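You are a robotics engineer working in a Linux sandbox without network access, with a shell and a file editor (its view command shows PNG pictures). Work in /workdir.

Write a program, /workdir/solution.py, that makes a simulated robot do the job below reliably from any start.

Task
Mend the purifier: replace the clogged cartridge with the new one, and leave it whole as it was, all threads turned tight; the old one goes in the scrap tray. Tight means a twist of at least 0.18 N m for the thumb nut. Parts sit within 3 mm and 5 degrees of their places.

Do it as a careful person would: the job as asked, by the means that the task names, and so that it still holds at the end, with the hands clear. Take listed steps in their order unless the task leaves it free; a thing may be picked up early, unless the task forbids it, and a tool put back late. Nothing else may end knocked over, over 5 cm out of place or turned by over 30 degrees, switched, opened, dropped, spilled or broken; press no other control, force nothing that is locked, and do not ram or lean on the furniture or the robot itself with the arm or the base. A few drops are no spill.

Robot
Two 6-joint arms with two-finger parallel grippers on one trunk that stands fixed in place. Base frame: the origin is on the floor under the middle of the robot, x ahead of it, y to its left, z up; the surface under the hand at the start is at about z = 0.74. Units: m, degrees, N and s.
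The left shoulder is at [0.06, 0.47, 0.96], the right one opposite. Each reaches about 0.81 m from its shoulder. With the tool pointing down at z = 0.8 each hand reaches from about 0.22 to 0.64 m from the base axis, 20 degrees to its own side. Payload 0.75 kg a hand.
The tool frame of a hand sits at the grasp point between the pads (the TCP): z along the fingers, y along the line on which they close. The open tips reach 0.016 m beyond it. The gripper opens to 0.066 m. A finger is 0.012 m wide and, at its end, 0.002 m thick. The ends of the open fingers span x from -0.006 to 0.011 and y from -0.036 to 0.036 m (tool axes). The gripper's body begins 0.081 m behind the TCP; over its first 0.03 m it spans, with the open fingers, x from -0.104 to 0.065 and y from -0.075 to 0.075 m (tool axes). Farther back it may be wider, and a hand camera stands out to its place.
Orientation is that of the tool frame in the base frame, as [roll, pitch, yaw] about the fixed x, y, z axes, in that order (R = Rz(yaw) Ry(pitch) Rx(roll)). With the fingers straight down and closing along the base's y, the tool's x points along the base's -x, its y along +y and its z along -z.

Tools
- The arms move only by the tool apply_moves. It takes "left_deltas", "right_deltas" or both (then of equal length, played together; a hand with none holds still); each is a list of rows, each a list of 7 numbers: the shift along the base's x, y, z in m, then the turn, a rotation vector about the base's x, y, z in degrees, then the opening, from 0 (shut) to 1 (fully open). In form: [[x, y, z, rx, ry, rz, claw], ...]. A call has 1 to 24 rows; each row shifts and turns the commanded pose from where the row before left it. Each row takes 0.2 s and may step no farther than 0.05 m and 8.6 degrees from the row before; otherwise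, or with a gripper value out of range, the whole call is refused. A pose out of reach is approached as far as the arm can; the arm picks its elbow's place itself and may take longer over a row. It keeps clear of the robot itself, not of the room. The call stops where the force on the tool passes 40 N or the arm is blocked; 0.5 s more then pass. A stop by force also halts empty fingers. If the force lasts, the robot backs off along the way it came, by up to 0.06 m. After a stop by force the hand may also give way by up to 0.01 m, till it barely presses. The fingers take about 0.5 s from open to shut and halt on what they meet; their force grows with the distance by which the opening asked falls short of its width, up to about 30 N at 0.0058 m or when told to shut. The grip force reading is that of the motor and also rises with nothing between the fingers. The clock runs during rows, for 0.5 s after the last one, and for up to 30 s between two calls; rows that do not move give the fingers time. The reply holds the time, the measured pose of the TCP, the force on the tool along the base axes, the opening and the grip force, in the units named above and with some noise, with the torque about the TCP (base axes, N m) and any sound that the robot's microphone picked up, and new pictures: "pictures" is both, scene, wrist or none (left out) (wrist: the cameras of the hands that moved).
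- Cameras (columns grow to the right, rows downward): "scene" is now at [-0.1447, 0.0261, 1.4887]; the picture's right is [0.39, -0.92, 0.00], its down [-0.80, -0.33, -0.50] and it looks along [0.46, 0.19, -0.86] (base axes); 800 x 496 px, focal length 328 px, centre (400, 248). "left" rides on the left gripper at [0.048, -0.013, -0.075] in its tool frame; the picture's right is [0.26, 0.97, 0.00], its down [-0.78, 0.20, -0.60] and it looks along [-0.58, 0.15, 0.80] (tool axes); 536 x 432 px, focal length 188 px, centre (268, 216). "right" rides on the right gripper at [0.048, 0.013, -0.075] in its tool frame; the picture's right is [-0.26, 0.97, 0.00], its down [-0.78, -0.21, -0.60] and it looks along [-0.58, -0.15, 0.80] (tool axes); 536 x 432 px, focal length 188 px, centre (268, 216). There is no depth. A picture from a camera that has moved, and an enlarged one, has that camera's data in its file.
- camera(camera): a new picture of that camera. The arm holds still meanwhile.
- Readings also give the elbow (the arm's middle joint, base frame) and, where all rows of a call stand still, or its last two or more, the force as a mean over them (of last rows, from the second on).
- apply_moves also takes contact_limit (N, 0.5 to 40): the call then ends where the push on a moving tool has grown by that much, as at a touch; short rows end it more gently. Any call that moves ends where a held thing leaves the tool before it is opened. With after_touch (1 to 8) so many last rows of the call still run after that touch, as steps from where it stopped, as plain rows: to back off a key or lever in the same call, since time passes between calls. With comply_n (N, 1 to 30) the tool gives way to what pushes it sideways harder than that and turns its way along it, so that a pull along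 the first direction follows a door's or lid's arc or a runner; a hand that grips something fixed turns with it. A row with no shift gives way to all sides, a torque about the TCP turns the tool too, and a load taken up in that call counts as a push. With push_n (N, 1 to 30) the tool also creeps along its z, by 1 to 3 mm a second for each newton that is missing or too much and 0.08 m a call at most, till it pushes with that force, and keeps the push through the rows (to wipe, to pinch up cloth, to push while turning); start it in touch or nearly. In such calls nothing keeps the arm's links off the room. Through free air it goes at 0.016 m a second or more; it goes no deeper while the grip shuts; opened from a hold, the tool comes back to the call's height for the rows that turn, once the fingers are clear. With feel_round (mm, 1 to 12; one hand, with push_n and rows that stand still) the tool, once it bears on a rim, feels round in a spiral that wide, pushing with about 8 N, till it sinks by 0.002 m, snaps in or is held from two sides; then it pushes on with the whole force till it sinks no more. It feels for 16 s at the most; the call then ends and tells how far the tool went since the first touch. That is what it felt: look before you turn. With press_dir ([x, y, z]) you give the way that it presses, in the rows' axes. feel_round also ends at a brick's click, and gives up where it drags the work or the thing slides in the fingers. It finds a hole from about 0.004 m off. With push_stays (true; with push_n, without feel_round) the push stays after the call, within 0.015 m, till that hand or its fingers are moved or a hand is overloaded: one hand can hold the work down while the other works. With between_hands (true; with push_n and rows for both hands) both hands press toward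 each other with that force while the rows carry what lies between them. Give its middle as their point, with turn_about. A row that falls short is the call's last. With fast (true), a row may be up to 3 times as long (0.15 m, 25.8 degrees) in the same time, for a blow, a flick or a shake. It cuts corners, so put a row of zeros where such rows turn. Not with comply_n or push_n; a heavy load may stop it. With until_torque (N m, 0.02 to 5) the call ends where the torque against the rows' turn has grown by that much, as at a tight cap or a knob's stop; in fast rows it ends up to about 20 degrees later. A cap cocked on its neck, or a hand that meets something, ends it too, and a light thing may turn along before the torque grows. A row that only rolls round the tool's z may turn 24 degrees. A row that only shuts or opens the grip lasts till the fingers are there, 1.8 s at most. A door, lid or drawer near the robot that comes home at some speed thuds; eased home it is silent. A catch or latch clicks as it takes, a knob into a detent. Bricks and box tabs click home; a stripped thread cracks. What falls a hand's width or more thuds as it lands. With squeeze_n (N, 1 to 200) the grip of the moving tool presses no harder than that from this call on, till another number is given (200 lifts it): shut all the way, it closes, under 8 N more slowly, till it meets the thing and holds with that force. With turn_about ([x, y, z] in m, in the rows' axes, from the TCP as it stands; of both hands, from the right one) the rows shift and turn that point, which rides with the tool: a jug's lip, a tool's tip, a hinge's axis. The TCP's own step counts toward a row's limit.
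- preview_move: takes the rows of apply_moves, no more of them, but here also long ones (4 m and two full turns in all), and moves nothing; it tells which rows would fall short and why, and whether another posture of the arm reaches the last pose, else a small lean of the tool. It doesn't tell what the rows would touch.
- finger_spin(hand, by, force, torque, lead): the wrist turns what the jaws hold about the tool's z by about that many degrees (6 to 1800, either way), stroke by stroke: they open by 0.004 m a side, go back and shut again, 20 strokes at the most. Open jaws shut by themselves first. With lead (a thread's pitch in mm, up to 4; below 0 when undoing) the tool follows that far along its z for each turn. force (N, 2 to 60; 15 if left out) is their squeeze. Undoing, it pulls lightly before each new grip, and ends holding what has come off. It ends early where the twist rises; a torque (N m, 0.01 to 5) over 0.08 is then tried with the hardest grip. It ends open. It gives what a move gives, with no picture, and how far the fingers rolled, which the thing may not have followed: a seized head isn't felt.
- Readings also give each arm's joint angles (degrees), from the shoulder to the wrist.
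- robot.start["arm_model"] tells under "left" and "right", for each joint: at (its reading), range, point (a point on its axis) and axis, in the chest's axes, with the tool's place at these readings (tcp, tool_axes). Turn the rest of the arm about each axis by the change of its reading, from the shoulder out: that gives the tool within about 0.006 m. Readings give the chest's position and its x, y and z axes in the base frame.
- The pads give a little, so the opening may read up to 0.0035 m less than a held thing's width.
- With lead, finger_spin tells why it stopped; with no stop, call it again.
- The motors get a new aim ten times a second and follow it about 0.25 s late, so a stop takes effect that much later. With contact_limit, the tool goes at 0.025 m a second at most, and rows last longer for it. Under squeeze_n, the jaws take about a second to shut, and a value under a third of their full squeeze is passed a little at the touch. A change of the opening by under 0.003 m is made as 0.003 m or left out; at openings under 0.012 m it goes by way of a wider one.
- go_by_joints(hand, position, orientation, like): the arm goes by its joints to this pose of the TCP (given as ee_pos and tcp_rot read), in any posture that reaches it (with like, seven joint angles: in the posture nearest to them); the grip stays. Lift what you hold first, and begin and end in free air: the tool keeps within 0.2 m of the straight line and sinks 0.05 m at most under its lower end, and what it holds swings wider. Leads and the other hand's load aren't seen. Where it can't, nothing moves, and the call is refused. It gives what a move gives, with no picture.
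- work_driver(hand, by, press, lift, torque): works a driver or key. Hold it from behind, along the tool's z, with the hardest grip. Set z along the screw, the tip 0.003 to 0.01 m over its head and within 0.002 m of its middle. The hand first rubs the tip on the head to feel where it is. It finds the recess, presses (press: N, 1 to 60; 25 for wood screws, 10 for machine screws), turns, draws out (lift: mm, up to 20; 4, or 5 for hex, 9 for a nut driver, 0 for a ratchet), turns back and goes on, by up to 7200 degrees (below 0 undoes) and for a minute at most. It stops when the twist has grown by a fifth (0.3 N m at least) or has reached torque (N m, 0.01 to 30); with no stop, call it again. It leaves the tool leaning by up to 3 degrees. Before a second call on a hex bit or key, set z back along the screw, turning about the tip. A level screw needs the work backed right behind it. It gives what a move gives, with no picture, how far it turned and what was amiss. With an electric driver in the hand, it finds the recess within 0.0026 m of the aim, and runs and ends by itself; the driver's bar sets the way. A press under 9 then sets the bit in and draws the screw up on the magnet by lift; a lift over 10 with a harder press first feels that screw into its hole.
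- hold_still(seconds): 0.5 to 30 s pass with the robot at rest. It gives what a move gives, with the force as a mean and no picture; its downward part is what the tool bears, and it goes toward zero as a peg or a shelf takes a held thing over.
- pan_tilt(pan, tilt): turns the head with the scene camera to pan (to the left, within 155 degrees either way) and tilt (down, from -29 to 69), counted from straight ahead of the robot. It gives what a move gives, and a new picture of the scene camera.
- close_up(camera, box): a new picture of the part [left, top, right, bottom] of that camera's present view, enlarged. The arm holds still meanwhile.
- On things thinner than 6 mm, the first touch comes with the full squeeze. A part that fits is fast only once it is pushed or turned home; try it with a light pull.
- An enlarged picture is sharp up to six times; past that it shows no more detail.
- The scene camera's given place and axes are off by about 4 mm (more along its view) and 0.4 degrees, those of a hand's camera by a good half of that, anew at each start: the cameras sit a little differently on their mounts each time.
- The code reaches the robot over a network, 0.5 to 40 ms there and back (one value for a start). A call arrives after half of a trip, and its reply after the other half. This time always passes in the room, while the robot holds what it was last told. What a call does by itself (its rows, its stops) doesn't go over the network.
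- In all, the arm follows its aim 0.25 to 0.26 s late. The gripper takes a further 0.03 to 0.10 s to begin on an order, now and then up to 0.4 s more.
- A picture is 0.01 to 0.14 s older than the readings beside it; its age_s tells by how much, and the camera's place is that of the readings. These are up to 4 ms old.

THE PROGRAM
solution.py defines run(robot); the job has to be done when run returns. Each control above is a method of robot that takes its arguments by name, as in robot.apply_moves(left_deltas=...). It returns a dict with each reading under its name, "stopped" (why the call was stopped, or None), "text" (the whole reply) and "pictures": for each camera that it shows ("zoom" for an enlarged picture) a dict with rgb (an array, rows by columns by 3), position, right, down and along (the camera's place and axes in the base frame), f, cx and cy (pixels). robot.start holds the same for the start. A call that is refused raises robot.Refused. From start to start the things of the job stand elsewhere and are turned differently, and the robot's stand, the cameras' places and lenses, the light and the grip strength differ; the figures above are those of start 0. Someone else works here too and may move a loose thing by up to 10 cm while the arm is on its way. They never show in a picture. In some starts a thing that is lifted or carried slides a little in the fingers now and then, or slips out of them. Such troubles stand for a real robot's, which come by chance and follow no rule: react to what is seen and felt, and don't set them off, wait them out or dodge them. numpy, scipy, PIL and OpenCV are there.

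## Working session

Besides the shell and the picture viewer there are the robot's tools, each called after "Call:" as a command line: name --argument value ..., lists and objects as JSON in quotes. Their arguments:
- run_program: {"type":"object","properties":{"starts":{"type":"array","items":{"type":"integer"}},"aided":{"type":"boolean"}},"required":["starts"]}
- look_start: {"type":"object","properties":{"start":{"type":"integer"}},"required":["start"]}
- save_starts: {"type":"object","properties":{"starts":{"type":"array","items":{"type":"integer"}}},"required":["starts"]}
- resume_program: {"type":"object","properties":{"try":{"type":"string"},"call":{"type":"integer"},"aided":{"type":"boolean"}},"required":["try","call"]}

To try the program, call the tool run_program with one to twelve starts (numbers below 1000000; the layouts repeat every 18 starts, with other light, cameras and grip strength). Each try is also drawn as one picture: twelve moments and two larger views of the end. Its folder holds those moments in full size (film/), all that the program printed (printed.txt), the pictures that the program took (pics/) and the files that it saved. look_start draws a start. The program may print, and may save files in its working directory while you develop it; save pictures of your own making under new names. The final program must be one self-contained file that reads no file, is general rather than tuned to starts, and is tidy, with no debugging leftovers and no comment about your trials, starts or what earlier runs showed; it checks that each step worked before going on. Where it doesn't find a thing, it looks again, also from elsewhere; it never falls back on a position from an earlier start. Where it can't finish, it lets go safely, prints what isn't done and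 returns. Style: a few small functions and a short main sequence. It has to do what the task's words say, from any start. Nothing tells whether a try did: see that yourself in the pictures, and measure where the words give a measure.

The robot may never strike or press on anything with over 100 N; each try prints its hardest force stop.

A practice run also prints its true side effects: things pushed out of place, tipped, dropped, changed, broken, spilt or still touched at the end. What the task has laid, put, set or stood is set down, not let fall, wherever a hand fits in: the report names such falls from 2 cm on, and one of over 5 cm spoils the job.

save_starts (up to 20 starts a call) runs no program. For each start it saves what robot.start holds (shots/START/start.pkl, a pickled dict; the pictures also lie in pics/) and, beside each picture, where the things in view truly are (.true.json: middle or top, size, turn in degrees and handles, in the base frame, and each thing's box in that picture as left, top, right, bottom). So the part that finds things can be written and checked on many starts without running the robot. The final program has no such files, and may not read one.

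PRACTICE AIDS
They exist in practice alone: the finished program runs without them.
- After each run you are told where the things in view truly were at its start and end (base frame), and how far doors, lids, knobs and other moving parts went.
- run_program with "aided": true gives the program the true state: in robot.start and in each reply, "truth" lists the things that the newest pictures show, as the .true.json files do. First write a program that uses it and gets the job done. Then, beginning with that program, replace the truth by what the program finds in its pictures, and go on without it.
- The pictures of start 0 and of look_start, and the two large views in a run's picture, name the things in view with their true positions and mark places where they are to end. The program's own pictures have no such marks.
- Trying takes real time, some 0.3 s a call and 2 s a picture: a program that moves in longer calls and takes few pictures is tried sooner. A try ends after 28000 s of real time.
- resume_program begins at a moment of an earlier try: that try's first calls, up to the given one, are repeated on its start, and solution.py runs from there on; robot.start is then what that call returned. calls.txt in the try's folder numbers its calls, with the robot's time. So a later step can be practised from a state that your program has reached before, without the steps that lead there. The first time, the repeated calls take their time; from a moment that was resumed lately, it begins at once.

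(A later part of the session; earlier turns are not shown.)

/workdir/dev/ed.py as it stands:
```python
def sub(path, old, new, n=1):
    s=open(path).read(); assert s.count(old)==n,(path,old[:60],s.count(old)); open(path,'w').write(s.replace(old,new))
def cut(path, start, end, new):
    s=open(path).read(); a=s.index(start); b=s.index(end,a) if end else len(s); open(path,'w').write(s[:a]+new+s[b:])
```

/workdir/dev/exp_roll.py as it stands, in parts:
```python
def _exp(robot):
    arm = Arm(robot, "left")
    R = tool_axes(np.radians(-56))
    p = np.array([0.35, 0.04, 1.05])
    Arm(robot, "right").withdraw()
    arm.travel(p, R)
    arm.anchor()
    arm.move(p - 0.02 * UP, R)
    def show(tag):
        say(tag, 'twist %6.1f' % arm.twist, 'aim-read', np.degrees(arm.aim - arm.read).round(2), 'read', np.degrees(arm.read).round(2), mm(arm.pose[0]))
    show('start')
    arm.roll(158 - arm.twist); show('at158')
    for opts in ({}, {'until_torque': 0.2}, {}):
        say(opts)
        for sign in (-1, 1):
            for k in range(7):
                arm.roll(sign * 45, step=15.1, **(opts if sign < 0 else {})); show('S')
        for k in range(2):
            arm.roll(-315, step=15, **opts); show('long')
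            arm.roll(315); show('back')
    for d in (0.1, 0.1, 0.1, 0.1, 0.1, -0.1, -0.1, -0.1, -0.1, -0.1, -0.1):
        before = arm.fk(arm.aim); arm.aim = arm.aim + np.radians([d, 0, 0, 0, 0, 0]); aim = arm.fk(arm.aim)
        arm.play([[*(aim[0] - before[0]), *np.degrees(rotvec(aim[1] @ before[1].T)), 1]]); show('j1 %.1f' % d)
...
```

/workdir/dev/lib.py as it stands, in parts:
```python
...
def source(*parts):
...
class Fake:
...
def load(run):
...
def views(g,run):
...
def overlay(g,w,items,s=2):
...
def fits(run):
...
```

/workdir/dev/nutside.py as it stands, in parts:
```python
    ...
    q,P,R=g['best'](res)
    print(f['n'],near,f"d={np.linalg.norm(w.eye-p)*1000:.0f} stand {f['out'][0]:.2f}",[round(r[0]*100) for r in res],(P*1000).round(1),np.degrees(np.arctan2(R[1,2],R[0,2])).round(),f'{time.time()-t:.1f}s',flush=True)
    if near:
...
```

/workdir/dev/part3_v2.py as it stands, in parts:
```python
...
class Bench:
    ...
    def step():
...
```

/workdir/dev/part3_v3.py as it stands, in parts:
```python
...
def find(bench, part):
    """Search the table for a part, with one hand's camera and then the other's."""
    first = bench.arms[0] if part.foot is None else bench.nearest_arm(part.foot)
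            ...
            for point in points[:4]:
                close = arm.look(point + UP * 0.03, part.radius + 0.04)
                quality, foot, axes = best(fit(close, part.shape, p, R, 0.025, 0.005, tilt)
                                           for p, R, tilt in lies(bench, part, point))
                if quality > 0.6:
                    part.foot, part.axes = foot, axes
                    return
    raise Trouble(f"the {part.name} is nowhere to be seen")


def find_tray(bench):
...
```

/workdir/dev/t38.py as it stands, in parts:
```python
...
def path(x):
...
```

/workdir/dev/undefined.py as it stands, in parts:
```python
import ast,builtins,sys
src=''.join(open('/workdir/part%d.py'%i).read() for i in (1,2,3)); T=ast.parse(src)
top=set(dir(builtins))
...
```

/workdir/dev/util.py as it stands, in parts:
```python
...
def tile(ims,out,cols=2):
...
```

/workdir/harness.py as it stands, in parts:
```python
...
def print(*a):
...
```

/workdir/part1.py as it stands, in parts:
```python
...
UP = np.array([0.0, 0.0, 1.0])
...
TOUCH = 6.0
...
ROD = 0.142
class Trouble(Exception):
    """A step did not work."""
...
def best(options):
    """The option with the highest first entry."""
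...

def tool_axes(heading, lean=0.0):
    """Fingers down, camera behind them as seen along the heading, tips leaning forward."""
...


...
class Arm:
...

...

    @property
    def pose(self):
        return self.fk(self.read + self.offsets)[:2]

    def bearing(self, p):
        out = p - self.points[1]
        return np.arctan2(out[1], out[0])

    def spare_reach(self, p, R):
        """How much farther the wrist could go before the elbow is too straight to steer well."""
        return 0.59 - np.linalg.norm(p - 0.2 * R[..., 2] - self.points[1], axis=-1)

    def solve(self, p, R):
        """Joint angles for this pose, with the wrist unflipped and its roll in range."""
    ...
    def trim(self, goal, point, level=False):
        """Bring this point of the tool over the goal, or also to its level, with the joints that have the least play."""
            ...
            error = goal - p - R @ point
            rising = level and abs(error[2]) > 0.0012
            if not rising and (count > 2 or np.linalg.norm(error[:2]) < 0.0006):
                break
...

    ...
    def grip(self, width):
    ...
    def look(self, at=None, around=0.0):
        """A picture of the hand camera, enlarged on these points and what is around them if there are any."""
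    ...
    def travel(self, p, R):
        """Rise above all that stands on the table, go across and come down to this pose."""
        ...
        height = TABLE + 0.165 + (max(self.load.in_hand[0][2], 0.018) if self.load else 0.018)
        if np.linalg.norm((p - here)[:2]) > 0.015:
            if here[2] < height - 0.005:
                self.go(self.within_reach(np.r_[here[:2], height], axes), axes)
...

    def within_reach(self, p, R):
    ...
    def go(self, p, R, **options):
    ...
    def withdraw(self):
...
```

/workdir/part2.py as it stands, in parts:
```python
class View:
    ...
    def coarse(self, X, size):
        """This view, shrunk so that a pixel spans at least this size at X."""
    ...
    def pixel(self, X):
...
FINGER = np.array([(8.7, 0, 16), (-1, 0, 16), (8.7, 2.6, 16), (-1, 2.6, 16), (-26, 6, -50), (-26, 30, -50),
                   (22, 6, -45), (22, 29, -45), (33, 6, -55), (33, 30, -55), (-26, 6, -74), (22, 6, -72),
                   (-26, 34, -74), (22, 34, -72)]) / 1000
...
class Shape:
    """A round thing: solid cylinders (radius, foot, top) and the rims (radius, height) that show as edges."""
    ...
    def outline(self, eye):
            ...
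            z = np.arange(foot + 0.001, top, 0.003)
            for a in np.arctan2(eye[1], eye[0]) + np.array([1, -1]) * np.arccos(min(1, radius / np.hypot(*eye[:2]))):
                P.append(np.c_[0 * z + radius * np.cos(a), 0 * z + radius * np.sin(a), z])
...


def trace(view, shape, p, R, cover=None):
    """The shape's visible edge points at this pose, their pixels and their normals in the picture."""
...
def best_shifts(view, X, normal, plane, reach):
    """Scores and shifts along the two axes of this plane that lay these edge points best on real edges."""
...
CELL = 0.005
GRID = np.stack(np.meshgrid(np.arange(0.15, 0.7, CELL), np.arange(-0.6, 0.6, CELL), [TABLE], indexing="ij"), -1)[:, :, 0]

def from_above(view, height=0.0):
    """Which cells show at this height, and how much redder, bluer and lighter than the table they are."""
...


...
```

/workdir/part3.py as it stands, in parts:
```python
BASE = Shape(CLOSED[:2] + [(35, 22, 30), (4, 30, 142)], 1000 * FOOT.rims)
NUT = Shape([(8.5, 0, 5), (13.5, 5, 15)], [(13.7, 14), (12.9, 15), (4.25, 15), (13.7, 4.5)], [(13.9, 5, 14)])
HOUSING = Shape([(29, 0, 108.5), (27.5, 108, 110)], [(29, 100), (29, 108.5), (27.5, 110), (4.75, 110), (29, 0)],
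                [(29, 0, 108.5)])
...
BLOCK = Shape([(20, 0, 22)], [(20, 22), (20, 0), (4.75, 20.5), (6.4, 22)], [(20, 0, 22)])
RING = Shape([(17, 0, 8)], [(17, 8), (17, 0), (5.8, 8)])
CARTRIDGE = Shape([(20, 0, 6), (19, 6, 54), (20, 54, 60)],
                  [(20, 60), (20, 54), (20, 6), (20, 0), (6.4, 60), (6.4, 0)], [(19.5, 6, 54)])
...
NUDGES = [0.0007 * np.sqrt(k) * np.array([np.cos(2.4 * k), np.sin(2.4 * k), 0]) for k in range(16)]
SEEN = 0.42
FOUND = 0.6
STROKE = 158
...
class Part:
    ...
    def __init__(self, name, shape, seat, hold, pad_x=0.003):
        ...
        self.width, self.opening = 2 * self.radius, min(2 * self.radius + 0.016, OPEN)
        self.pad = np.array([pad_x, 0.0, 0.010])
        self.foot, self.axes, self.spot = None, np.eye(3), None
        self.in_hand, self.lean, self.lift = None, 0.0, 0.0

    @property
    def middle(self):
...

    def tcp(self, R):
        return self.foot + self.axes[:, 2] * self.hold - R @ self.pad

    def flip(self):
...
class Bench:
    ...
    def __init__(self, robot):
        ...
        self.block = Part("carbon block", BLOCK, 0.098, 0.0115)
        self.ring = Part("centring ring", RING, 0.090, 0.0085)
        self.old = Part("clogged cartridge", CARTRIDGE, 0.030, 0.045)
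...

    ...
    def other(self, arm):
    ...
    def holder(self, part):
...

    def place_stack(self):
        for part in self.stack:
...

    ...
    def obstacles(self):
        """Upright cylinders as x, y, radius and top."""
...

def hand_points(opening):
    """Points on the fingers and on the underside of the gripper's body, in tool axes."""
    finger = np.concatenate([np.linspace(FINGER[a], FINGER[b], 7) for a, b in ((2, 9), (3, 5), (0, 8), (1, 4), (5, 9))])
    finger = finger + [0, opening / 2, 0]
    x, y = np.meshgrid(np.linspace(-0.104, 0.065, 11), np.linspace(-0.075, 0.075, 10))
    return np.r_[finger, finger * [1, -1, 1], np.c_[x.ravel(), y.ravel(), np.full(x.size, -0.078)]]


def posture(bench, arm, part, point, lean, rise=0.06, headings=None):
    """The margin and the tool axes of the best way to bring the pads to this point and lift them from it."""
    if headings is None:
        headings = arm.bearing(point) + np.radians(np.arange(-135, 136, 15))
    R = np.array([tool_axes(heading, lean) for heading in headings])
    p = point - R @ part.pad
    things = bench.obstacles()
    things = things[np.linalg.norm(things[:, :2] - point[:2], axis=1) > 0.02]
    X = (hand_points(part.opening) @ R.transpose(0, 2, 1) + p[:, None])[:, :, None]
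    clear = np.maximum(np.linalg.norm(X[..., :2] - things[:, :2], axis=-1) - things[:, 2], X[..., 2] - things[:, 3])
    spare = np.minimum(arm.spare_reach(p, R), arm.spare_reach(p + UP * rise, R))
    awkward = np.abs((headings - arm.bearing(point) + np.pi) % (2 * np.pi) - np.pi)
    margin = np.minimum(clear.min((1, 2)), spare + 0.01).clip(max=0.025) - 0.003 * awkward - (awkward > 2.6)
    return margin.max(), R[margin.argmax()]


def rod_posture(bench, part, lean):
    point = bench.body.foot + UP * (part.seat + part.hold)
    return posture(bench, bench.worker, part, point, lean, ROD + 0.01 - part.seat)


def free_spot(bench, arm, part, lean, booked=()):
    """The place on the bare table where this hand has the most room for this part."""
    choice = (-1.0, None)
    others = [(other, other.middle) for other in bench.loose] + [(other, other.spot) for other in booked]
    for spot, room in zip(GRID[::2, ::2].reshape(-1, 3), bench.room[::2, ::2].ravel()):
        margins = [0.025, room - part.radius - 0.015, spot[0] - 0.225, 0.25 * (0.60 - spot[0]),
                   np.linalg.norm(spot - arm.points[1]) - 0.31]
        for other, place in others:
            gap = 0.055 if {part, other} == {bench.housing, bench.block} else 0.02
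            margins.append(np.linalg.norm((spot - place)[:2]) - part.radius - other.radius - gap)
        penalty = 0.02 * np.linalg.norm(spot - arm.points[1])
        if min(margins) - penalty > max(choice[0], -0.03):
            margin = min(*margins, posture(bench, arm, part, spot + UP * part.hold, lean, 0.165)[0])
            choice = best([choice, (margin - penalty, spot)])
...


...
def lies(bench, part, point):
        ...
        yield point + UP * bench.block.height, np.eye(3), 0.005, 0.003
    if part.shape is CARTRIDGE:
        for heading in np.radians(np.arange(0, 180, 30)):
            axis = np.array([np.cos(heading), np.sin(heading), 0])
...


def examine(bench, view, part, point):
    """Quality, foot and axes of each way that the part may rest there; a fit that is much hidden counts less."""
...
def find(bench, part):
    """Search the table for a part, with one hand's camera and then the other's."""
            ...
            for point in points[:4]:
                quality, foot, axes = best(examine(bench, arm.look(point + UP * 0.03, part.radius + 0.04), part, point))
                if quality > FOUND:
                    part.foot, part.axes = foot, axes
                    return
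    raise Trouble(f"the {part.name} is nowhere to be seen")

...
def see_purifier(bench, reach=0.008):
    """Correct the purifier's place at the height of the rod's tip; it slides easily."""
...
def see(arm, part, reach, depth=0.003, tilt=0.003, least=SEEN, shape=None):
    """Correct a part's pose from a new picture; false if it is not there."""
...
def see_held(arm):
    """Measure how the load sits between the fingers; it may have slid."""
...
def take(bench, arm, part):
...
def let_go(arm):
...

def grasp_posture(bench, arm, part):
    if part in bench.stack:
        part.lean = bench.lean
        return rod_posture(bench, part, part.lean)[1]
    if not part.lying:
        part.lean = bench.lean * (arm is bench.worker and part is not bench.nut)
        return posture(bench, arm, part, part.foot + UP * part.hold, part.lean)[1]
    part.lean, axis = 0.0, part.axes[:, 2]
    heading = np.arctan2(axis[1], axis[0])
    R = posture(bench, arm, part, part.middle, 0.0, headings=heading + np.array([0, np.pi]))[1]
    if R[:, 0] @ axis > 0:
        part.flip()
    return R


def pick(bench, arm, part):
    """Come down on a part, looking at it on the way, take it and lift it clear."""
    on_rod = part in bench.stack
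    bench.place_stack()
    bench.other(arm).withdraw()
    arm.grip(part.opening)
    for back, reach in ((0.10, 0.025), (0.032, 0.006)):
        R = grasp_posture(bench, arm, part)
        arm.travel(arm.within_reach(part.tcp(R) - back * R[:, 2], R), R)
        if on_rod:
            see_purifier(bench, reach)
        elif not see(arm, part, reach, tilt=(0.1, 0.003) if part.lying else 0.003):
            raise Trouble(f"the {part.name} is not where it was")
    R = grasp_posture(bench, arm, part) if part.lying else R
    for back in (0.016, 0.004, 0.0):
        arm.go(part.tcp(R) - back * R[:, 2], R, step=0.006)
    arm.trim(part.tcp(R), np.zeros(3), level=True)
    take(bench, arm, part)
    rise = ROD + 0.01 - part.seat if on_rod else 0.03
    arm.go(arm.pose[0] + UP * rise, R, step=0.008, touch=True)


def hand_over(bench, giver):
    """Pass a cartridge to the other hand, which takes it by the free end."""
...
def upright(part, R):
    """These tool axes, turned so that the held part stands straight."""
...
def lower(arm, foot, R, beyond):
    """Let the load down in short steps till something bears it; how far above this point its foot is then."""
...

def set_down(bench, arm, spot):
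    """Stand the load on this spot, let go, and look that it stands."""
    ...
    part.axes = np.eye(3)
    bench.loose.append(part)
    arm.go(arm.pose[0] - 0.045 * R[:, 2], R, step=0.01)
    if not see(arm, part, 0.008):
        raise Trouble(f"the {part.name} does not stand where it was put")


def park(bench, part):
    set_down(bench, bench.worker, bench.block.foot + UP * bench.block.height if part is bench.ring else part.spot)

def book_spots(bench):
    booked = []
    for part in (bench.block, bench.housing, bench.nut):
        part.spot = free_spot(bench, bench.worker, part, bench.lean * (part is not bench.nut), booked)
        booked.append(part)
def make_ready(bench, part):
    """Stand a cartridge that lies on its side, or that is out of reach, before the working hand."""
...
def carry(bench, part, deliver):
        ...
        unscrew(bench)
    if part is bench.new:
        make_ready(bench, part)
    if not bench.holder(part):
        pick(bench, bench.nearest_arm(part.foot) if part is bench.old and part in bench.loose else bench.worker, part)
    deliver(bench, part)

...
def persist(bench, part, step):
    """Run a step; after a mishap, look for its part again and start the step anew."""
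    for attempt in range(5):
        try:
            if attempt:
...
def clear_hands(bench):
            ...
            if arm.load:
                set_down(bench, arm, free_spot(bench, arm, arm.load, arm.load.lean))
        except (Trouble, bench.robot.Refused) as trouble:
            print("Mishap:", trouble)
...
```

```bash
cd /workdir; cat > dev/e22.py <<'E'
from ed import *
P1,P2,P3=('/workdir/part%d.py'%i for i in (1,2,3))
sub(P1,"""            rising = level and abs(error[2]) > 0.0012
""","""            rising = level and abs(error[2]) > 0.0012 and (error[2] > 0 or self.support < TOUCH)
""")
sub(P1,"""        if np.linalg.norm((p - here)[:2]) > 0.015:
""","""        if np.linalg.norm((p - here)[:2]) > 0.015 or R[:, 2] @ axes[:, 2] < 0.9:
""")
sub(P3,"""NUT = Shape([(8.5, 0, 5), (13.5, 5, 15)], [(13.7, 14), (12.9, 15), (4.25, 15), (13.7, 4.5)], [(13.9, 5, 14)])
""","""NUT = Shape([(8.5, 0, 5), (13.5, 5, 15)], [(13.7, 14), (12.9, 15), (4.25, 15), (13.7, 4.5), (8.5, 0), (5.25, 0)],
            [(13.9, 5, 14), (8.5, 0, 4.5)])
""")
sub(P3,"""SEEN = 0.42
""","""TIPPING = np.radians([-32, 43])
SEEN = 0.42
""")
sub(P3,"""        self.in_hand, self.lean, self.lift = None, 0.0, 0.0
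""","""        self.in_hand, self.lean, self.lift, self.astray = None, 0.0, 0.0, False
""")
sub(P3,"""    def tcp(self, R):
        return self.foot + self.axes[:, 2] * self.hold - R @ self.pad
""","""    @property
    def heading(self):
        return np.arctan2(self.axes[1, 2], self.axes[0, 2])

    def tcp(self, R):
        \"\"\"Where the tool goes to take it, with the fingertips clear of what it rests on.\"\"\"
        p = self.foot + self.axes[:, 2] * self.hold - R @ self.pad
        ground = self.middle[2] - (self.radius if self.lying else self.height / 2)
        return p + UP * max(0.0, ground + 0.0027 - (p + FINGER[:2] @ R.T)[:, 2].min())
""")
sub(P3,"RING, 0.090, 0.0085)","RING, 0.090, 0.004)")
cut(P3,"def hand_points(opening):","def rod_posture(",'''def hand_points(opening):
    """Points on the fingers, on the underside of the gripper's body and round the wrist, in tool axes."""
    finger = np.concatenate([np.linspace(FINGER[a], FINGER[b], 7) for a, b in ((2, 9), (3, 5), (0, 8), (1, 4), (5, 9))])
    finger = finger + [0, opening / 2, 0]
    x, y = np.meshgrid(np.linspace(-0.104, 0.065, 11), np.linspace(-0.075, 0.075, 10))
    wrist = list(itertools.product((-0.06, 0, 0.06), (-0.05, 0, 0.05), (-0.11, -0.15, -0.19, -0.23)))
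    return np.r_[finger, finger * [1, -1, 1], np.c_[x.ravel(), y.ravel(), np.full(x.size, -0.078)], wrist]


def margins(bench, arm, part, point, R, rise):
    """For each of these tool axes, the room and the reach that are left with the pads at this point."""
    p, things = point - R @ part.pad, bench.obstacles()
    things = things[np.linalg.norm(things[:, :2] - point[:2], axis=1) > 0.02]
    X = (hand_points(part.opening) @ R.transpose(0, 2, 1) + p[:, None])[:, :, None]
    clear = np.maximum(np.linalg.norm(X[..., :2] - things[:, :2], axis=-1) - things[:, 2], X[..., 2] - things[:, 3])
    spare = np.minimum(arm.spare_reach(p, R), arm.spare_reach(p + UP * rise, R))
    return np.minimum(clear.min((1, 2)), spare + 0.01).clip(max=0.025)


def posture(bench, arm, part, point, lean, rise=0.06, headings=None):
    """The margin and the tool axes of the best way to bring the pads to this point and lift them from it.

    For several leans at one heading, the hand leans sideways: that keeps the wrist from going straight.
    """
    if headings is None:
        turns = np.r_[-120:-59:15, 60:121:15] if np.ndim(lean) else np.arange(-135, 136, 15)
        headings = arm.bearing(point) + np.radians(turns)
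    R = np.array([[tool_axes(heading, each) for heading in headings] for each in np.atleast_1d(lean)])
    awkward = np.abs((headings - arm.bearing(point) + np.pi) % (2 * np.pi) - np.pi)
    margin = np.min([margins(bench, arm, part, point, axes, rise) for axes in R], 0) - 0.003 * awkward - (awkward > 2.6)
    return margin.max(), R[0, margin.argmax()]


''')
sub(P3,"""        margins = [0.025, room""","""        limits = [0.025, room""")
sub(P3,"""                   np.linalg.norm(spot - arm.points[1]) - 0.31]""","""                  np.linalg.norm(spot - arm.points[1]) - 0.31]""")
sub(P3,"margins.append(np","limits.append(np")
sub(P3,"if min(margins) - penalty","if min(limits) - penalty")
sub(P3,"min(*margins, posture","min(*limits, posture")
cut(P3,"    if part.shape is CARTRIDGE:\n        for heading","def examine(",'''    if part.shape is CARTRIDGE or part.small and bench.room[cell_at(point)] > 0:
        for heading in np.radians(np.arange(0, 360 if part is bench.nut else 180, 30)):
            axis = np.array([np.cos(heading), np.sin(heading), 0])
            foot = point + UP * part.radius - axis * part.height / 2
            yield foot, np.c_[UP, np.cross(axis, UP), axis], 0.005, (0.2, 0.003)


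def on_its_head(view, nut):
    """Whether the nut's hole opens at the end of its neck, above where its top seems to be."""
    view = view.coarse(nut.foot, 0.00025)
    top, neck = (best_shifts(view, *trace(view, Shape([], [rim]), nut.foot, nut.axes)[::2], np.eye(3)[:, :2], 0.001)[0][0]
                 for rim in ((4.25, 15), (5.25, 19.5)))
    return neck > top - 0.15


''')
sub(P3,"""        self.pad = np.array([pad_x, 0.0, 0.010])
""","""        self.pad, self.small = np.array([pad_x, 0.0, 0.010]), shape in (NUT, RING, BLOCK)
""")
sub(P3,"""                quality, foot, axes = best(examine(bench, arm.look(point + UP * 0.03, part.radius + 0.04), part, point))
                if quality > FOUND:
                    part.foot, part.axes = foot, axes
                    return
""","""                close = arm.look(point + UP * 0.03, part.radius + 0.04)
                quality, foot, axes = best(examine(bench, close, part, point))
                if quality > FOUND:
                    part.foot, part.axes = foot, axes
                    if part is bench.nut and not part.lying and on_its_head(close, part):
                        part.foot = foot + UP * 0.0045
                        part.flip()
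                    return
""")
sub(P2,'''def from_above(view, height=0.0):''','''def cell_at(point):
    return tuple(np.round((point - GRID[0, 0])[:2] / CELL).astype(int))


def from_above(view, height=0.0):''')
cut(P3,"def grasp_posture(","def hand_over(",'''def grasp_posture(bench, arm, part):
    if part in bench.stack:
        part.lean = bench.lean
        return rod_posture(bench, part, part.lean)[1]
    if not part.lying:
        part.lean = bench.lean * (arm is bench.worker and part is not bench.nut)
        return posture(bench, arm, part, part.foot + UP * part.hold, part.lean)[1]
    part.lean = 0.0
    R = posture(bench, arm, part, part.middle, 0.0, headings=part.heading + np.array([0, np.pi]))[1]
    if R[:, 0] @ part.axes[:, 2] > 0:
        part.flip()
    return R


def pick(bench, arm, part, approach=grasp_posture):
    """Come down on a part, looking at it on the way, take it and lift it clear."""
    on_rod = part in bench.stack
    bench.place_stack()
    bench.other(arm).withdraw()
    arm.grip(part.opening)
    for back, reach in ((0.10, 0.025), (0.032, 0.006)):
        R = approach(bench, arm, part)
        arm.travel(arm.within_reach(part.tcp(R) - back * R[:, 2], R), R)
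        if on_rod:
            see_purifier(bench, reach)
        elif not see(arm, part, reach, tilt=(0.1, 0.003) if part.lying else 0.003):
            raise Trouble(f"the {part.name} is not where it was")
    R = approach(bench, arm, part) if part.lying else R
    for back in (0.016, 0.004, 0.0):
        arm.go(part.tcp(R) - back * R[:, 2], R, step=0.006)
    arm.trim(part.tcp(R), np.zeros(3), level=True)
    take(bench, arm, part)
    rise = ROD + 0.01 - part.seat if on_rod else 0.03
    arm.go(arm.pose[0] + UP * rise, R, step=0.008, touch=True)


''')
cut(P3,"def set_down(bench","def park(",'''def leave(bench, arm):
    """Let go of the load on the table and draw the hand back."""
    bench.loose.append(arm.load)
    let_go(arm)
    p, R = arm.pose
    arm.go(p - 0.045 * R[:, 2], R, step=0.01)


def set_down(bench, arm, spot):
    """Stand the load on this spot, let go, and look that it stands."""
    part = arm.load
    R = posture(bench, arm, part, spot + UP * part.hold, part.lean)[1]
    arm.travel(spot + UP * 0.04 - R @ part.in_hand[0], R)
    see_held(arm)
    R = upright(part, R)
    arm.go(spot + UP * 0.011 - R @ part.in_hand[0], R, step=0.007)
    arm.trim(spot, part.in_hand[0])
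    lower(arm, spot, R, 0.016)
    leave(bench, arm)
    part.axes = np.eye(3)
    if not see(arm, part, 0.008):
        raise Trouble(f"the {part.name} does not stand where it was put")


def lay(bench, arm, spot, R):
    """Put the load down on this spot with the hand at these axes, whichever way up that leaves it."""
    part = arm.load
    foot = spot - R @ part.in_hand[1][:, 2] * part.height / 2
    arm.travel(foot + UP * (np.hypot(part.radius, part.height / 2) + 0.02) - R @ part.in_hand[0], R)
    lower(arm, foot, R, 0.005)
    leave(bench, arm)


def fetch_posture(bench, arm, part):
    """Tool axes for taking a fallen part, leaning as little as the things around it allow."""
    headings = part.heading + np.array([0, np.pi]) if part.lying else None
    ways = {lean: posture(bench, arm, part, part.middle, lean, headings=headings) for lean in np.radians(range(-24, 25, 8))}
    part.lean = max(ways, key=lambda lean: min(ways[lean][0], 0.01) - 0.001 * abs(lean))
    return ways[part.lean][1]


def tip_posture(heading, bench, arm, part):
    """Tool axes for taking a part so that leaning the other way brings its foot round toward the table."""
    if part.lying and part is not bench.nut and np.cos(part.heading - heading) < 0:
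        part.flip()
    part.lean = TIPPING[1]
    return tool_axes(part.heading if part.lying else heading, TIPPING[0])


def stand_up(bench, part):
    """Fetch a small part that lies wrong or hemmed in to the free table, and tip it there till it stands."""
    arm, spot = bench.worker, None
    for _ in range(7):
        stands, held = part.axes[2, 2] > 0.5, bench.holder(part)
        if stands and not held and (spot is not None or posture(bench, arm, part, part.middle, 0.0)[0] > 0):
            part.astray = False
            return
        if spot is None:
            spot = free_spot(bench, arm, part, TIPPING)
            x, y, _ = -posture(bench, arm, part, spot + UP * part.hold, TIPPING)[1][:, 0]
            heading = np.arctan2(y, x)
        in_line = not part.lying or np.cos(part.heading - heading) > 0.9
        if not held:
            ready = not stands and in_line and np.linalg.norm(part.middle - spot) < 0.04
            pick(bench, arm, part, partial(tip_posture, heading) if ready else fetch_posture)
        R = tool_axes(heading, part.lean)
        if part.across and part.in_hand[1][0, 2] > 0:
            R = tool_axes(heading + np.pi, part.lean)
        lay(bench, arm, spot, R)
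        find(bench, part)
    raise Trouble(f"the {part.name} does not come to stand")


''')
sub(P3,"""    if part is bench.new:
        make_ready(bench, part)
""","""    if part is bench.new:
        make_ready(bench, part)
    if part.small and part.astray:
        stand_up(bench, part)
""")
sub(P3,"""                    bench.loose.append(part)
                    find(bench, part)
            return step()
""","""                    bench.loose.append(part)
                    find(bench, part)
                if part in bench.loose:
                    part.astray = True
            return step()
""")
sub(P3,"range(5):\n        try:","range(7):\n        try:")
sub(P3,"""                set_down(bench, arm, free_spot(bench, arm, arm.load, arm.load.lean))
""","""                spot = free_spot(bench, arm, arm.load, arm.load.lean)
                lay(bench, arm, spot, posture(bench, arm, arm.load, spot + UP * arm.load.hold, arm.load.lean)[1])
""")
E
cd dev; python e22.py; cd ..; cat part1.py part2.py part3.py > /tmp/s.py; python -c "import ast;ast.parse(open('/tmp/s.py').read())"; cat dev/undefined.py | head -20
```

```text
import ast,builtins,sys
src=''.join(open('/workdir/part%d.py'%i).read() for i in (1,2,3)); T=ast.parse(src)
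top=set(dir(builtins))
for n in T.body:
    if isinstance(n,(ast.FunctionDef,ast.ClassDef)): top.add(n.name)
    elif isinstance(n,(ast.Import,ast.ImportFrom)): top|={a.asname or a.name for a in n.names}
    else: top|={x.id for x in ast.walk(n) if isinstance(x,ast.Name) and isinstance(x.ctx,ast.Store)}
used=set()
for n in T.body:
    loc={x.id for x in ast.walk(n) if isinstance(x,ast.Name) and isinstance(x.ctx,ast.Store)}|{x.arg for x in ast.walk(n) if isinstance(x,ast.arg)}|{x.name for x in ast.walk(n) if isinstance(x,(ast.FunctionDef,ast.ExceptHandler))}
    for x in ast.walk(n):
        if isinstance(x,ast.Name) and isinstance(x.ctx,ast.Load):
            used.add(x.id)
            if x.id not in top|loc: print('undefined',x.id,x.lineno)
sig={n.name:n for n in T.body if isinstance(n,ast.FunctionDef)}
for x in ast.walk(T):
    if isinstance(x,ast.Call) and isinstance(x.func,ast.Name) and x.func.id in sig and not any(isinstance(a,ast.Starred) for a in x.args):
        a=sig[x.func.id].args; k=len(x.args)+len(x.keywords)
        if not len(a.args)-len(a.defaults)<=k<=len(a.args): print('args',x.func.id,x.lineno)
print('unused',top-used-set(dir(builtins))-{'run'},'lines',src.count('\n'),'long',[i+1 for i,l in enumerate(src.split('\n')) if len(l)>125])
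```

```bash
cd /workdir; cat > dev/e22b.py <<'E'
from ed import *
P1,P2,P3=('/workdir/part%d.py'%i for i in (1,2,3))
sub(P3,"""        self.in_hand, self.lean, self.lift, self.astray = None, 0.0, 0.0, False
""","""        self.in_hand, self.lean, self.lift = None, 0.0, 0.0
""")
sub(P3,"""    @property
    def heading(self):
        return np.arctan2(self.axes[1, 2], self.axes[0, 2])
""","""    @property
    def stands(self):
        return self.axes[2, 2] > 0.5

    @property
    def heading(self):
        return heading_of(self.axes[:, 2])
""")
sub(P1,'''def tool_axes(heading''','''def heading_of(v):
    return np.arctan2(v[1], v[0])


def tool_axes(heading''')
sub(P1,'''        out = p - self.points[1]
        return np.arctan2(out[1], out[0])
''','''        return heading_of(p - self.points[1])
''')
sub(P2,"np.arctan2(eye[1], eye[0])","heading_of(eye)")
cut(P3,"def tip_posture(","def park(",'''def tip_posture(heading, bench, arm, part):
    """Tool axes for taking a part so that leaning the other way turns it a quarter toward standing."""
    part.lean = TIPPING[1]
    return tool_axes(part.heading if part.lying else heading, TIPPING[0])


def stand_up(bench, part):
    """Fetch a small part that lies wrong or hemmed in to the free table, and tip it there till it stands."""
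    arm, approach = bench.worker, fetch_posture
    if part.stands and (arm.load or posture(bench, arm, part, part.foot + UP * part.hold, bench.lean_for(part))[0] > -0.003):
        return
    spot = free_spot(bench, arm, part, TIPPING)
    heading = heading_of(-posture(bench, arm, part, spot + UP * part.hold, TIPPING)[1][:, 0])
    for _ in range(6):
        if not arm.load:
            pick(bench, arm, part, approach)
        backward = part.across and part.in_hand[1][0, 2] > 0
        lay(bench, arm, spot, tool_axes(heading + np.pi * backward, part.lean))
        find(bench, part)
        if part.stands:
            return
        if part is not bench.nut and np.cos(part.heading - heading) < 0:
            part.flip()
        in_line = not part.lying or np.cos(part.heading - heading) > 0.9
        approach = partial(tip_posture, heading) if in_line and np.linalg.norm(part.middle - spot) < 0.04 else fetch_posture
    raise Trouble(f"the {part.name} does not come to stand")


''')
sub(P3,"""    if part.small and part.astray:
        stand_up(bench, part)
""","")
sub(P3,"""                if part in bench.loose:
                    part.astray = True
""","""                if part and part.small and part not in bench.stack:
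                    stand_up(bench, part)
""")
sub(P3,"""    def place_stack(self):""",'''    def lean_for(self, part):
        """How far the working hand leans with this part; the nut is turned about the hand's own axis."""
        return self.lean * (part is not self.nut)

    def place_stack(self):''')
sub(P3,"bench.lean * (arm is bench.worker and part is not bench.nut)","bench.lean_for(part) * (arm is bench.worker)")
sub(P3,"bench.lean * (part is not bench.nut), booked","bench.lean_for(part), booked")
E
cd dev; python e22b.py; cd ..; python dev/undefined.py
cat > dev/tipspots.py <<'E'
from lib import *
import time
g=source('part1.py','part2.py','part3.py'); UP=g['UP']
class Tape:
    class Refused(Exception): pass
    def __init__(s,tape): s.t=tape; s.start=tape[0][2]; s.n=0
    def __getattr__(s,name):
        def f(**kw):
            s.n+=1; assert s.t[s.n][0]==name,(s.n,name,s.t[s.n][0]); return s.t[s.n][2]
        return f
import os
for run in sys.argv[1:]:
    try:
        cache=f'/tmp/bench_{run}.pkl'
        if os.path.exists(cache):
            d=pickle.load(open(cache,'rb')); b=g['Bench'](Fake(d['start']))
            b.body.foot,b.spout,b.room,b.lean,b.tray,b.new.foot,b.new.axes=d['v']; b.worker=b.arms[d['w']]; b.loose=[b.new]
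        else:
            b=g['Bench'](Tape(load(run)[2])); g['survey'](b)
            d=dict(start=b.robot.start,v=(b.body.foot,b.spout,b.room,b.lean,b.tray,b.new.foot,b.new.axes),w=b.arms.index(b.worker)); pickle.dump(d,open(cache,'wb'))
        arm=b.worker
        lying=b.new.lying; reach=g['posture'](b,arm,b.new,b.new.foot+UP*b.new.hold,b.lean)[0]
        if lying or reach<=0:
            b.loose=[]; s=g['free_spot'](b,arm,b.new,0.0); b.new.foot,b.new.axes=s,np.eye(3); b.loose=[b.new]
        g['book_spots'](b)
        print(run,int(run[9:])%18,arm.side,'body',b.body.foot[:2].round(2),'lean',np.degrees(b.lean).round(),[(p.name[:5],p.spot[:2].round(2).tolist(),round(1000*g['posture'](b,arm,p,p.spot+UP*p.hold,b.lean_for(p),0.165)[0])) for p in (b.block,b.housing,b.nut)])
        for part,out in ((b.nut,[]),(b.ring,[b.nut,b.housing,b.block])):
            b.loose=[b.new]+out
            for p in out: p.foot=p.spot; b.stack.remove(p)
            t=time.time(); s=g['free_spot'](b,arm,part,g['TIPPING']); m,R=g['posture'](b,arm,part,s+UP*part.hold,g['TIPPING']); h=g['heading_of'](-R[:,0])
            qs=[np.degrees(arm.solve(s+UP*z,g['tool_axes'](h,l))).round().astype(int).tolist() for l in g['TIPPING'] for z in (0.02,)]
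            print('   ',part.name[:5],s[:2].round(2),'m',round(m*1000),'room',round(b.room[g['cell_at'](s)]*1000),'h',round(np.degrees(h)),'off',round(np.degrees(h-arm.bearing(s))),qs,f'{time.time()-t:.1f}s',flush=True)
    except Exception as e: print(run,'ERR',repr(e),flush=True)
E
cd dev; ls ../runs | grep -E '^0(19|20|21)' | while read r; do echo "$(( ${r#*start} % 18 )) $r"; done | sort -n -k1,1 -k2,2r | awk '!s[$1]++{print $2}' | tr '\n' ' ' > /tmp/l18.txt; cat /tmp/l18.txt
```

```text
unused set() lines 1388 long []
021_start162 021_start163 020_start146 020_start147 021_start148 020_start149 021_start150 019_start133 021_start152 020_start117 021_start154 021_start173 021_start156 021_start157 021_start158 021_start159 021_start160 020_start143 
```

```bash
cd /workdir/dev; timeout 570 python tipspots.py $(cat /tmp/l18.txt)
```

```text
021_start162 0 left body [0.51 0.2 ] lean 0.0 [('carbo', [0.27, 0.33], 25), ('housi', [0.26, 0.2], 25), ('thumb', [0.31, 0.42], 25)]
    thumb [0.26 0.32] m 22 room 79 h -97 off -60 [[54, 27, 128, -27, 53, -22], [4, 26, 148, 80, 44, -171]] 1.6s
    centr [0.52 0.44] m 20 room 50 h -64 off -60 [[14, 52, 72, -24, 79, -40], [-13, 40, 105, 66, 46, -130]] 3.0s
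021_start163 1 left body [0.35 0.04] lean 0.0 [('carbo', [0.26, 0.18], 25), ('housi', [0.51, 0.26], 25), ('thumb', [0.33, 0.28], 23)]
    thumb [0.49 0.27] m 22 room 56 h -85 off -60 [[35, 55, 67, -24, 81, -42], [9, 41, 102, 65, 47, -127]] 2.1s
    centr [0.31 0.21] m 0 room 45 h -136 off -90 [[63, 33, 114, -41, 51, -43], [25, 37, 111, 47, 60, -146]] 2.6s
020_start146 2 right body [ 0.38 -0.02] lean 6.0 [('carbo', [0.31, -0.51], 25), ('housi', [0.41, -0.42], 25), ('thumb', [0.29, -0.28], 25)]
    thumb [ 0.31 -0.55] m 22 room 55 h 42 off 60 [[-2, 28, 125, -27, 54, -23], [-49, 26, 146, 80, 44, -168]] 1.8s
    centr [ 0.47 -0.55] m 22 room 55 h 49 off 60 [[0, 45, 86, -25, 72, -36], [-30, 36, 115, 71, 45, -138]] 2.1s
020_start147 3 left body [0.34 0.03] lean 0.0 [('carbo', [0.25, 0.27], 25), ('housi', [0.47, 0.27], 25), ('thumb', [0.48, 0.18], 25)]
    thumb [0.45 0.28] m 22 room 55 h -86 off -60 [[37, 48, 81, -25, 75, -38], [8, 37, 112, 69, 46, -135]] 2.1s
    centr [0.3 0.3] m 2 room 35 h -155 off -120 [[56, 22, 140, -72, 33, -33], [17, 37, 112, 29, 68, -159]] 3.0s
021_start148 4 left body [0.48 0.08] lean 12.0 [('carbo', [0.3, 0.23], 25), ('housi', [0.3, 0.1], 25), ('thumb', [0.5, 0.32], 25)]
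    thumb [0.35 0.16] m 22 room 51 h -107 off -60 [[58, 46, 84, -25, 73, -37], [29, 36, 114, 70, 45, -137]] 2.5s
    centr [0.34 0.32] m 11 room 42 h -88 off -60 [[42, 33, 113, -26, 60, -28], [3, 29, 136, 78, 44, -157]] 2.3s
020_start149 5 left body [0.36 0.12] lean 0.0 [('carbo', [0.25, 0.3], 25), ('housi', [0.49, 0.18], 25), ('thumb', [0.3, 0.37], 25)]
    thumb [0.28 0.35] m 22 room 80 h -89 off -60 [[45, 27, 128, -27, 53, -22], [-4, 26, 148, 80, 44, -171]] 1.1s
    centr [0.4  0.39] m 8 room 40 h 47 off 60 [[0, 37, 105, 26, 64, 30], [36, 30, 130, -76, 44, 151]] 2.0s
021_start150 6 right body [ 0.42 -0.04] lean 12.0 [('carbo', [0.3, -0.23], 25), ('housi', [0.43, -0.26], 25), ('thumb', [0.3, -0.55], 25)]
    thumb [ 0.3  -0.54] m 22 room 64 h -76 off -60 [[-33, 27, 128, 27, 53, 21], [17, 26, 148, -80, 44, 171]] 1.6s
    centr [ 0.39 -0.55] m 22 room 55 h -74 off -60 [[-27, 36, 108, 26, 63, 30], [10, 30, 132, -77, 44, 153]] 1.6s
019_start133 7 left body [0.4  0.08] lean 0.0 [('carbo', [0.29, 0.32], 25), ('housi', [0.3, 0.19], 25), ('thumb', [0.37, 0.32], 25)]
    thumb [0.28 0.32] m 22 room 55 h -94 off -60 [[50, 28, 124, -27, 55, -23], [4, 26, 145, 80, 44, -168]] 1.4s
    centr [0.55 0.33] m 12 room 47 h -76 off -60 [[25, 62, 50, -24, 89, -46], [1, 45, 92, 61, 49, -120]] 2.6s
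021_start152 8 left body [0.43 0.1 ] lean 0.0 [('carbo', [0.27, 0.22], 25), ('housi', [0.3, 0.09], 25), ('thumb', [0.49, 0.32], 25)]
    thumb [0.49 0.32] m 22 room 54 h 41 off 60 [[9, 51, 74, 24, 78, 40], [36, 39, 106, -67, 46, 131]] 2.3s
    centr [0.36 0.34] m 8 room 40 h -83 off -60 [[37, 34, 111, -26, 61, -29], [-1, 29, 134, 78, 44, -156]] 1.8s
020_start117 9 right body [ 0.44 -0.13] lean 0.0 [('carbo', [0.31, -0.51], 25), ('housi', [0.3, -0.29], 25), ('thumb', [0.38, -0.55], 25)]
    thumb [ 0.31 -0.55] m 22 room 55 h 42 off 60 [[-2, 28, 125, -27, 54, -23], [-49, 26, 146, 80, 44, -168]] 1.2s
    centr [ 0.46 -0.52] m 22 room 56 h -67 off -60 [[-18, 43, 91, 25, 70, 35], [12, 35, 118, -72, 45, 141]] 1.9s
021_start154 10 left body [0.48 0.13] lean 0.0 [('carbo', [0.25, 0.3], 25), ('housi', [0.26, 0.17], 25), ('thumb', [0.29, 0.37], 25)]
    thumb [0.26 0.32] m 22 room 65 h -97 off -60 [[54, 27, 128, -27, 53, -22], [4, 26, 148, 80, 44, -171]] 1.2s
    centr [0.49 0.38] m 22 room 55 h -72 off -60 [[22, 49, 79, -25, 76, -38], [-6, 38, 110, 68, 46, -134]] 2.6s
021_start173 11 left body [0.36 0.03] lean 0.0 [('carbo', [0.25, 0.3], 25), ('housi', [0.26, 0.17], 25), ('thumb', [0.5, 0.33], 25)]
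    thumb [0.26 0.32] m 22 room 65 h -97 off -60 [[54, 27, 128, -27, 53, -21], [4, 26, 148, 81, 44, -171]] 0.9s
    centr [0.49 0.24] m 18 room 69 h 62 off 90 [[16, 48, 80, 35, 64, 58], [44, 52, 77, -44, 71, 128]] 1.7s
021_start156 12 left body [0.36 0.02] lean 0.0 [('carbo', [0.25, 0.3], 25), ('housi', [0.26, 0.17], 25), ('thumb', [0.3, 0.37], 25)]
    thumb [0.26 0.32] m 22 room 86 h -97 off -60 [[54, 27, 128, -27, 53, -22], [4, 26, 148, 80, 44, -171]] 1.3s
    centr [0.49 0.38] m 22 room 59 h -72 off -60 [[22, 49, 79, -25, 76, -38], [-6, 38, 110, 68, 46, -134]] 1.7s
021_start157 13 left body [0.31 0.01] lean 0.0 [('carbo', [0.25, 0.3], 25), ('housi', [0.26, 0.17], 25), ('thumb', [0.33, 0.32], 25)]
    thumb [0.26 0.32] m 22 room 55 h -97 off -60 [[54, 27, 128, -27, 53, -22], [4, 26, 148, 81, 44, -171]] 1.1s
    centr [0.51 0.31] m 22 room 60 h -80 off -60 [[29, 55, 65, -24, 82, -42], [4, 42, 101, 65, 47, -127]] 2.2s
021_start158 14 left body [0.35 0.08] lean 0.0 [('carbo', [0.29, 0.32], 25), ('housi', [0.36, 0.21], 24), ('thumb', [0.37, 0.33], 25)]
    thumb [0.28 0.33] m 22 room 52 h -92 off -60 [[49, 28, 126, -27, 54, -23], [1, 26, 146, 80, 44, -169]] 1.3s
```

```bash
cd /workdir/dev; python - <<'E'
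from lib import *
g=source('part1.py','part2.py','part3.py'); UP=g['UP']
d=pickle.load(open('/tmp/bench_021_start162.pkl','rb')); arm=g['Arm'](Fake(d['start']),'left')
for r in (0.22,0.25,0.30,0.36,0.44,0.5):
    for off in (45,60,75,90,105):
        s=np.array([0.06+r,0.47,0.74]); out=[]
        for z in (0.02,0.19):
            for l in g['TIPPING']:
                out.append(np.degrees(arm.solve(s+UP*z,g['tool_axes'](np.radians(-off),l))).round().astype(int)[2:].tolist())
        print(r,off,out)
E
```

```text
0.22 45 [[131, -20, 54, -15], [159, 102, 44, 173], [124, -16, 86, -26], [154, 52, 60, -113]]
0.22 60 [[134, -27, 50, -19], [153, 80, 43, -177], [127, -21, 82, -34], [148, 47, 67, -123]]
0.22 75 [[138, -36, 46, -21], [146, 62, 46, -170], [131, -25, 78, -43], [141, 42, 74, -131]]
0.22 90 [[143, -47, 41, -22], [139, 48, 51, -166], [136, -30, 74, -51], [135, 36, 80, -138]]
0.22 105 [[149, -61, 36, -20], [134, 38, 56, -165], [141, -34, 69, -61], [130, 30, 85, -144]]
0.25 45 [[124, -20, 57, -17], [155, 103, 43, 180], [118, -16, 87, -27], [150, 54, 55, -111]]
0.25 60 [[128, -27, 53, -22], [148, 80, 44, -171], [122, -21, 83, -36], [143, 49, 64, -121]]
0.25 75 [[132, -35, 48, -25], [141, 63, 48, -165], [126, -26, 78, -45], [137, 44, 72, -129]]
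0.25 90 [[138, -46, 43, -27], [134, 49, 53, -161], [131, -31, 73, -54], [130, 38, 79, -135]]
0.25 105 [[143, -59, 38, -26], [128, 38, 58, -161], [136, -35, 67, -63], [124, 32, 85, -142]]
0.3 45 [[113, -19, 63, -20], [146, 102, 41, -169], [107, -17, 89, -29], [142, 57, 50, -108]]
0.3 60 [[117, -26, 58, -26], [139, 79, 44, -161], [111, -22, 85, -39], [135, 51, 61, -117]]
0.3 75 [[122, -34, 53, -31], [132, 62, 49, -156], [116, -27, 79, -48], [128, 45, 70, -125]]
0.3 90 [[127, -44, 46, -34], [124, 49, 56, -154], [121, -32, 72, -57], [121, 39, 78, -131]]
0.3 105 [[133, -55, 40, -35], [117, 38, 63, -155], [127, -36, 65, -67], [114, 33, 86, -138]]
0.36 45 [[97, -19, 71, -24], [135, 97, 39, -156], [92, -18, 94, -32], [131, 58, 47, -104]]
0.36 60 [[102, -26, 65, -31], [128, 75, 44, -149], [97, -23, 88, -42], [124, 52, 59, -113]]
0.36 75 [[108, -33, 58, -37], [120, 60, 52, -146], [102, -28, 81, -52], [116, 46, 70, -120]]
0.36 90 [[114, -41, 51, -42], [111, 47, 60, -146], [108, -32, 74, -61], [108, 41, 79, -126]]
0.36 105 [[121, -51, 43, -46], [103, 38, 68, -148], [115, -36, 65, -71], [100, 35, 88, -133]]
0.44 45 [[72, -19, 83, -30], [118, 86, 37, -138], [66, -19, 103, -37], [115, 55, 46, -97]]
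0.44 60 [[79, -25, 76, -38], [110, 68, 46, -134], [73, -24, 96, -47], [107, 51, 59, -105]]
0.44 75 [[87, -31, 68, -46], [101, 55, 56, -133], [80, -28, 88, -57], [98, 46, 72, -112]]
0.44 90 [[94, -37, 59, -53], [91, 45, 67, -135], [88, -32, 78, -67], [88, 41, 83, -119]]
0.44 105 [[102, -45, 49, -59], [81, 37, 77, -139], [96, -35, 69, -77], [78, 36, 94, -126]]
0.5 45 [[44, -19, 96, -35], [104, 77, 37, -124], [31, -21, 118, -44], [101, 52, 48, -90]]
0.5 60 [[55, -24, 87, -44], [95, 62, 48, -122], [46, -25, 106, -54], [92, 49, 61, -99]]
0.5 75 [[66, -29, 76, -53], [84, 52, 60, -123], [58, -29, 95, -63], [81, 45, 75, -106]]
0.5 90 [[76, -35, 66, -60], [73, 44, 73, -126], [69, -31, 84, -73], [69, 41, 88, -112]]
0.5 105 [[85, -40, 55, -67], [59, 37, 86, -130], [79, -34, 73, -83], [54, 38, 101, -118]]
```

```bash
cd /workdir/dev; python - <<'E'
from ed import *
sub('/workdir/part3.py',"turns = np.r_[-120:-59:15, 60:121:15] if np.ndim(lean) else np.arange(-135, 136, 15)","turns = [-90, -75, 75, 90] if np.ndim(lean) else np.arange(-135, 136, 15)")
E
cat > nutup3.py <<'E'
from lib import *
g=source('part1.py','part2.py','part3.py'); UP=g['UP']; NUT=g['NUT']
for run in sys.argv[1:]:
    V,_=views(g,run); k=0
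    for f in fits(run):
        if abs(f['shape'][0][-1][0]-0.0135)>1e-4 or len(f['shape'][0])!=2 or f['out'][0]<0.4 or f['out'][1][2]>0.76: continue
        w=V[f['n']]; t=[(t['tilt'],t['centre']) for t in w.truth if 'nut' in t['name']]
        n=g['Part']('n',NUT,0,0.0125); q,n.foot,n.axes=g['fit'](w,NUT,f['p'],f['R'],*f['args']); h=g['on_its_head'](w,n); s=''
        if h:
            n.foot=n.foot+UP*.0045; n.flip(); q2,p,R=g['fit'](w,NUT,n.foot,n.axes,0.006,0.003,0.003); s=f'flipped q={q2:.2f} {(p*1000).round(1)}'
        print(f"{run[9:]} #{f['n']} d={np.linalg.norm(w.eye-n.foot)*1000:.0f} {t} q={f['out'][0]:.2f}->{q:.2f}",h,s,flush=True); k+=1
        if k>13: break
E
python nutup3.py 021_start162 021_start173 021_start163
```

```text
162 #176 d=152 [(0, [0.307, 0.418, 0.747])] q=0.57->0.56 False 
162 #607 d=202 [(0, [0.307, 0.418, 0.747])] q=0.53->0.52 False 
162 #609 d=137 [(0, [0.307, 0.418, 0.747])] q=0.61->0.59 False 
162 #625 d=388 [(180, [0.349, 0.401, 0.747])] q=0.67->0.67 True flipped q=0.56 [350.6 405.1 753.3]
162 #630 d=184 [(180, [0.349, 0.401, 0.747])] q=0.50->0.49 True flipped q=0.46 [351.4 404.5 748.5]
162 #632 d=117 [(180, [0.349, 0.401, 0.747])] q=0.50->0.50 True flipped q=0.41 [351.5 405.4 751.7]
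162 #776 d=134 [(180, [0.308, 0.417, 0.747])] q=0.50->0.49 True flipped q=0.40 [309.8 421.1 751.1]
162 #782 d=379 [(180, [0.308, 0.417, 0.747])] q=0.61->0.61 True flipped q=0.52 [309.  419.8 752.1]
162 #787 d=185 [(180, [0.308, 0.417, 0.747])] q=0.45->0.44 True flipped q=0.45 [310.1 420.2 748.5]
162 #789 d=121 [(180, [0.308, 0.417, 0.747])] q=0.47->0.45 True flipped q=0.40 [310.  421.  750.9]
162 #806 d=381 [(180, [0.308, 0.417, 0.747])] q=0.62->0.62 True flipped q=0.53 [309.3 420.  750.9]
162 #811 d=183 [(180, [0.308, 0.417, 0.747])] q=0.45->0.45 True flipped q=0.46 [310.4 420.1 747.7]
162 #813 d=119 [(180, [0.308, 0.417, 0.747])] q=0.47->0.46 True flipped q=0.42 [309.9 421.2 751.4]
162 #830 d=378 [(180, [0.308, 0.417, 0.747])] q=0.60->0.60 True flipped q=0.52 [309.5 420.2 750.5]
173 #181 d=147 [(0, [0.5, 0.323, 0.747])] q=0.55->0.54 False 
173 #680 d=204 [(0, [0.5, 0.323, 0.747])] q=0.54->0.53 False 
173 #682 d=134 [(0, [0.5, 0.323, 0.747])] q=0.54->0.54 False 
173 #715 d=147 [(0, [0.499, 0.323, 0.747])] q=0.56->0.55 False 
173 #721 d=394 [(0, [0.499, 0.323, 0.747])] q=0.72->0.72 False 
173 #726 d=202 [(0, [0.499, 0.323, 0.747])] q=0.54->0.54 False 
173 #728 d=131 [(0, [0.499, 0.323, 0.747])] q=0.52->0.52 False 
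163 #256 d=150 [(0, [0.336, 0.28, 0.747])] q=0.60->0.59 False 
163 #645 d=203 [(0, [0.336, 0.28, 0.747])] q=0.53->0.53 False 
163 #647 d=136 [(0, [0.336, 0.28, 0.747])] q=0.54->0.54 False 
```

```bash
cd /workdir/dev; python - <<'E'
from lib import *
g=source('part1.py','part2.py','part3.py'); UP=g['UP']; NUT=g['NUT']; ims=[]
V,_=views(g,'021_start162')
for n,p in ((625,[350.6,405.1,753.3]),(630,[351.4,404.5,748.5]),(632,[351.5,405.4,751.7]),(609,None)):
    w=V[n]
    if p is None: f=[f for f in fits('021_start162') if f['n']==n][0]; p,R=f['out'][1:]
    else: p=np.array(p)/1000; R=np.diag([1.,-1,-1])
    s=w.f/np.linalg.norm(w.eye-p); k=300/(s*0.04)
    for items in ([],[(NUT,p,R)]):
        im=overlay(g,w,items,k); u=(w.pixel(p+R[:,2]*.007)+.5)*k; ims.append(cv2.getRectSubPix(im,(300,300),(float(u[0]),float(u[1]))))
tile(ims[::2]+ims[1::2],'/tmp/a.png',4)
E
```

```text
(no output)
```

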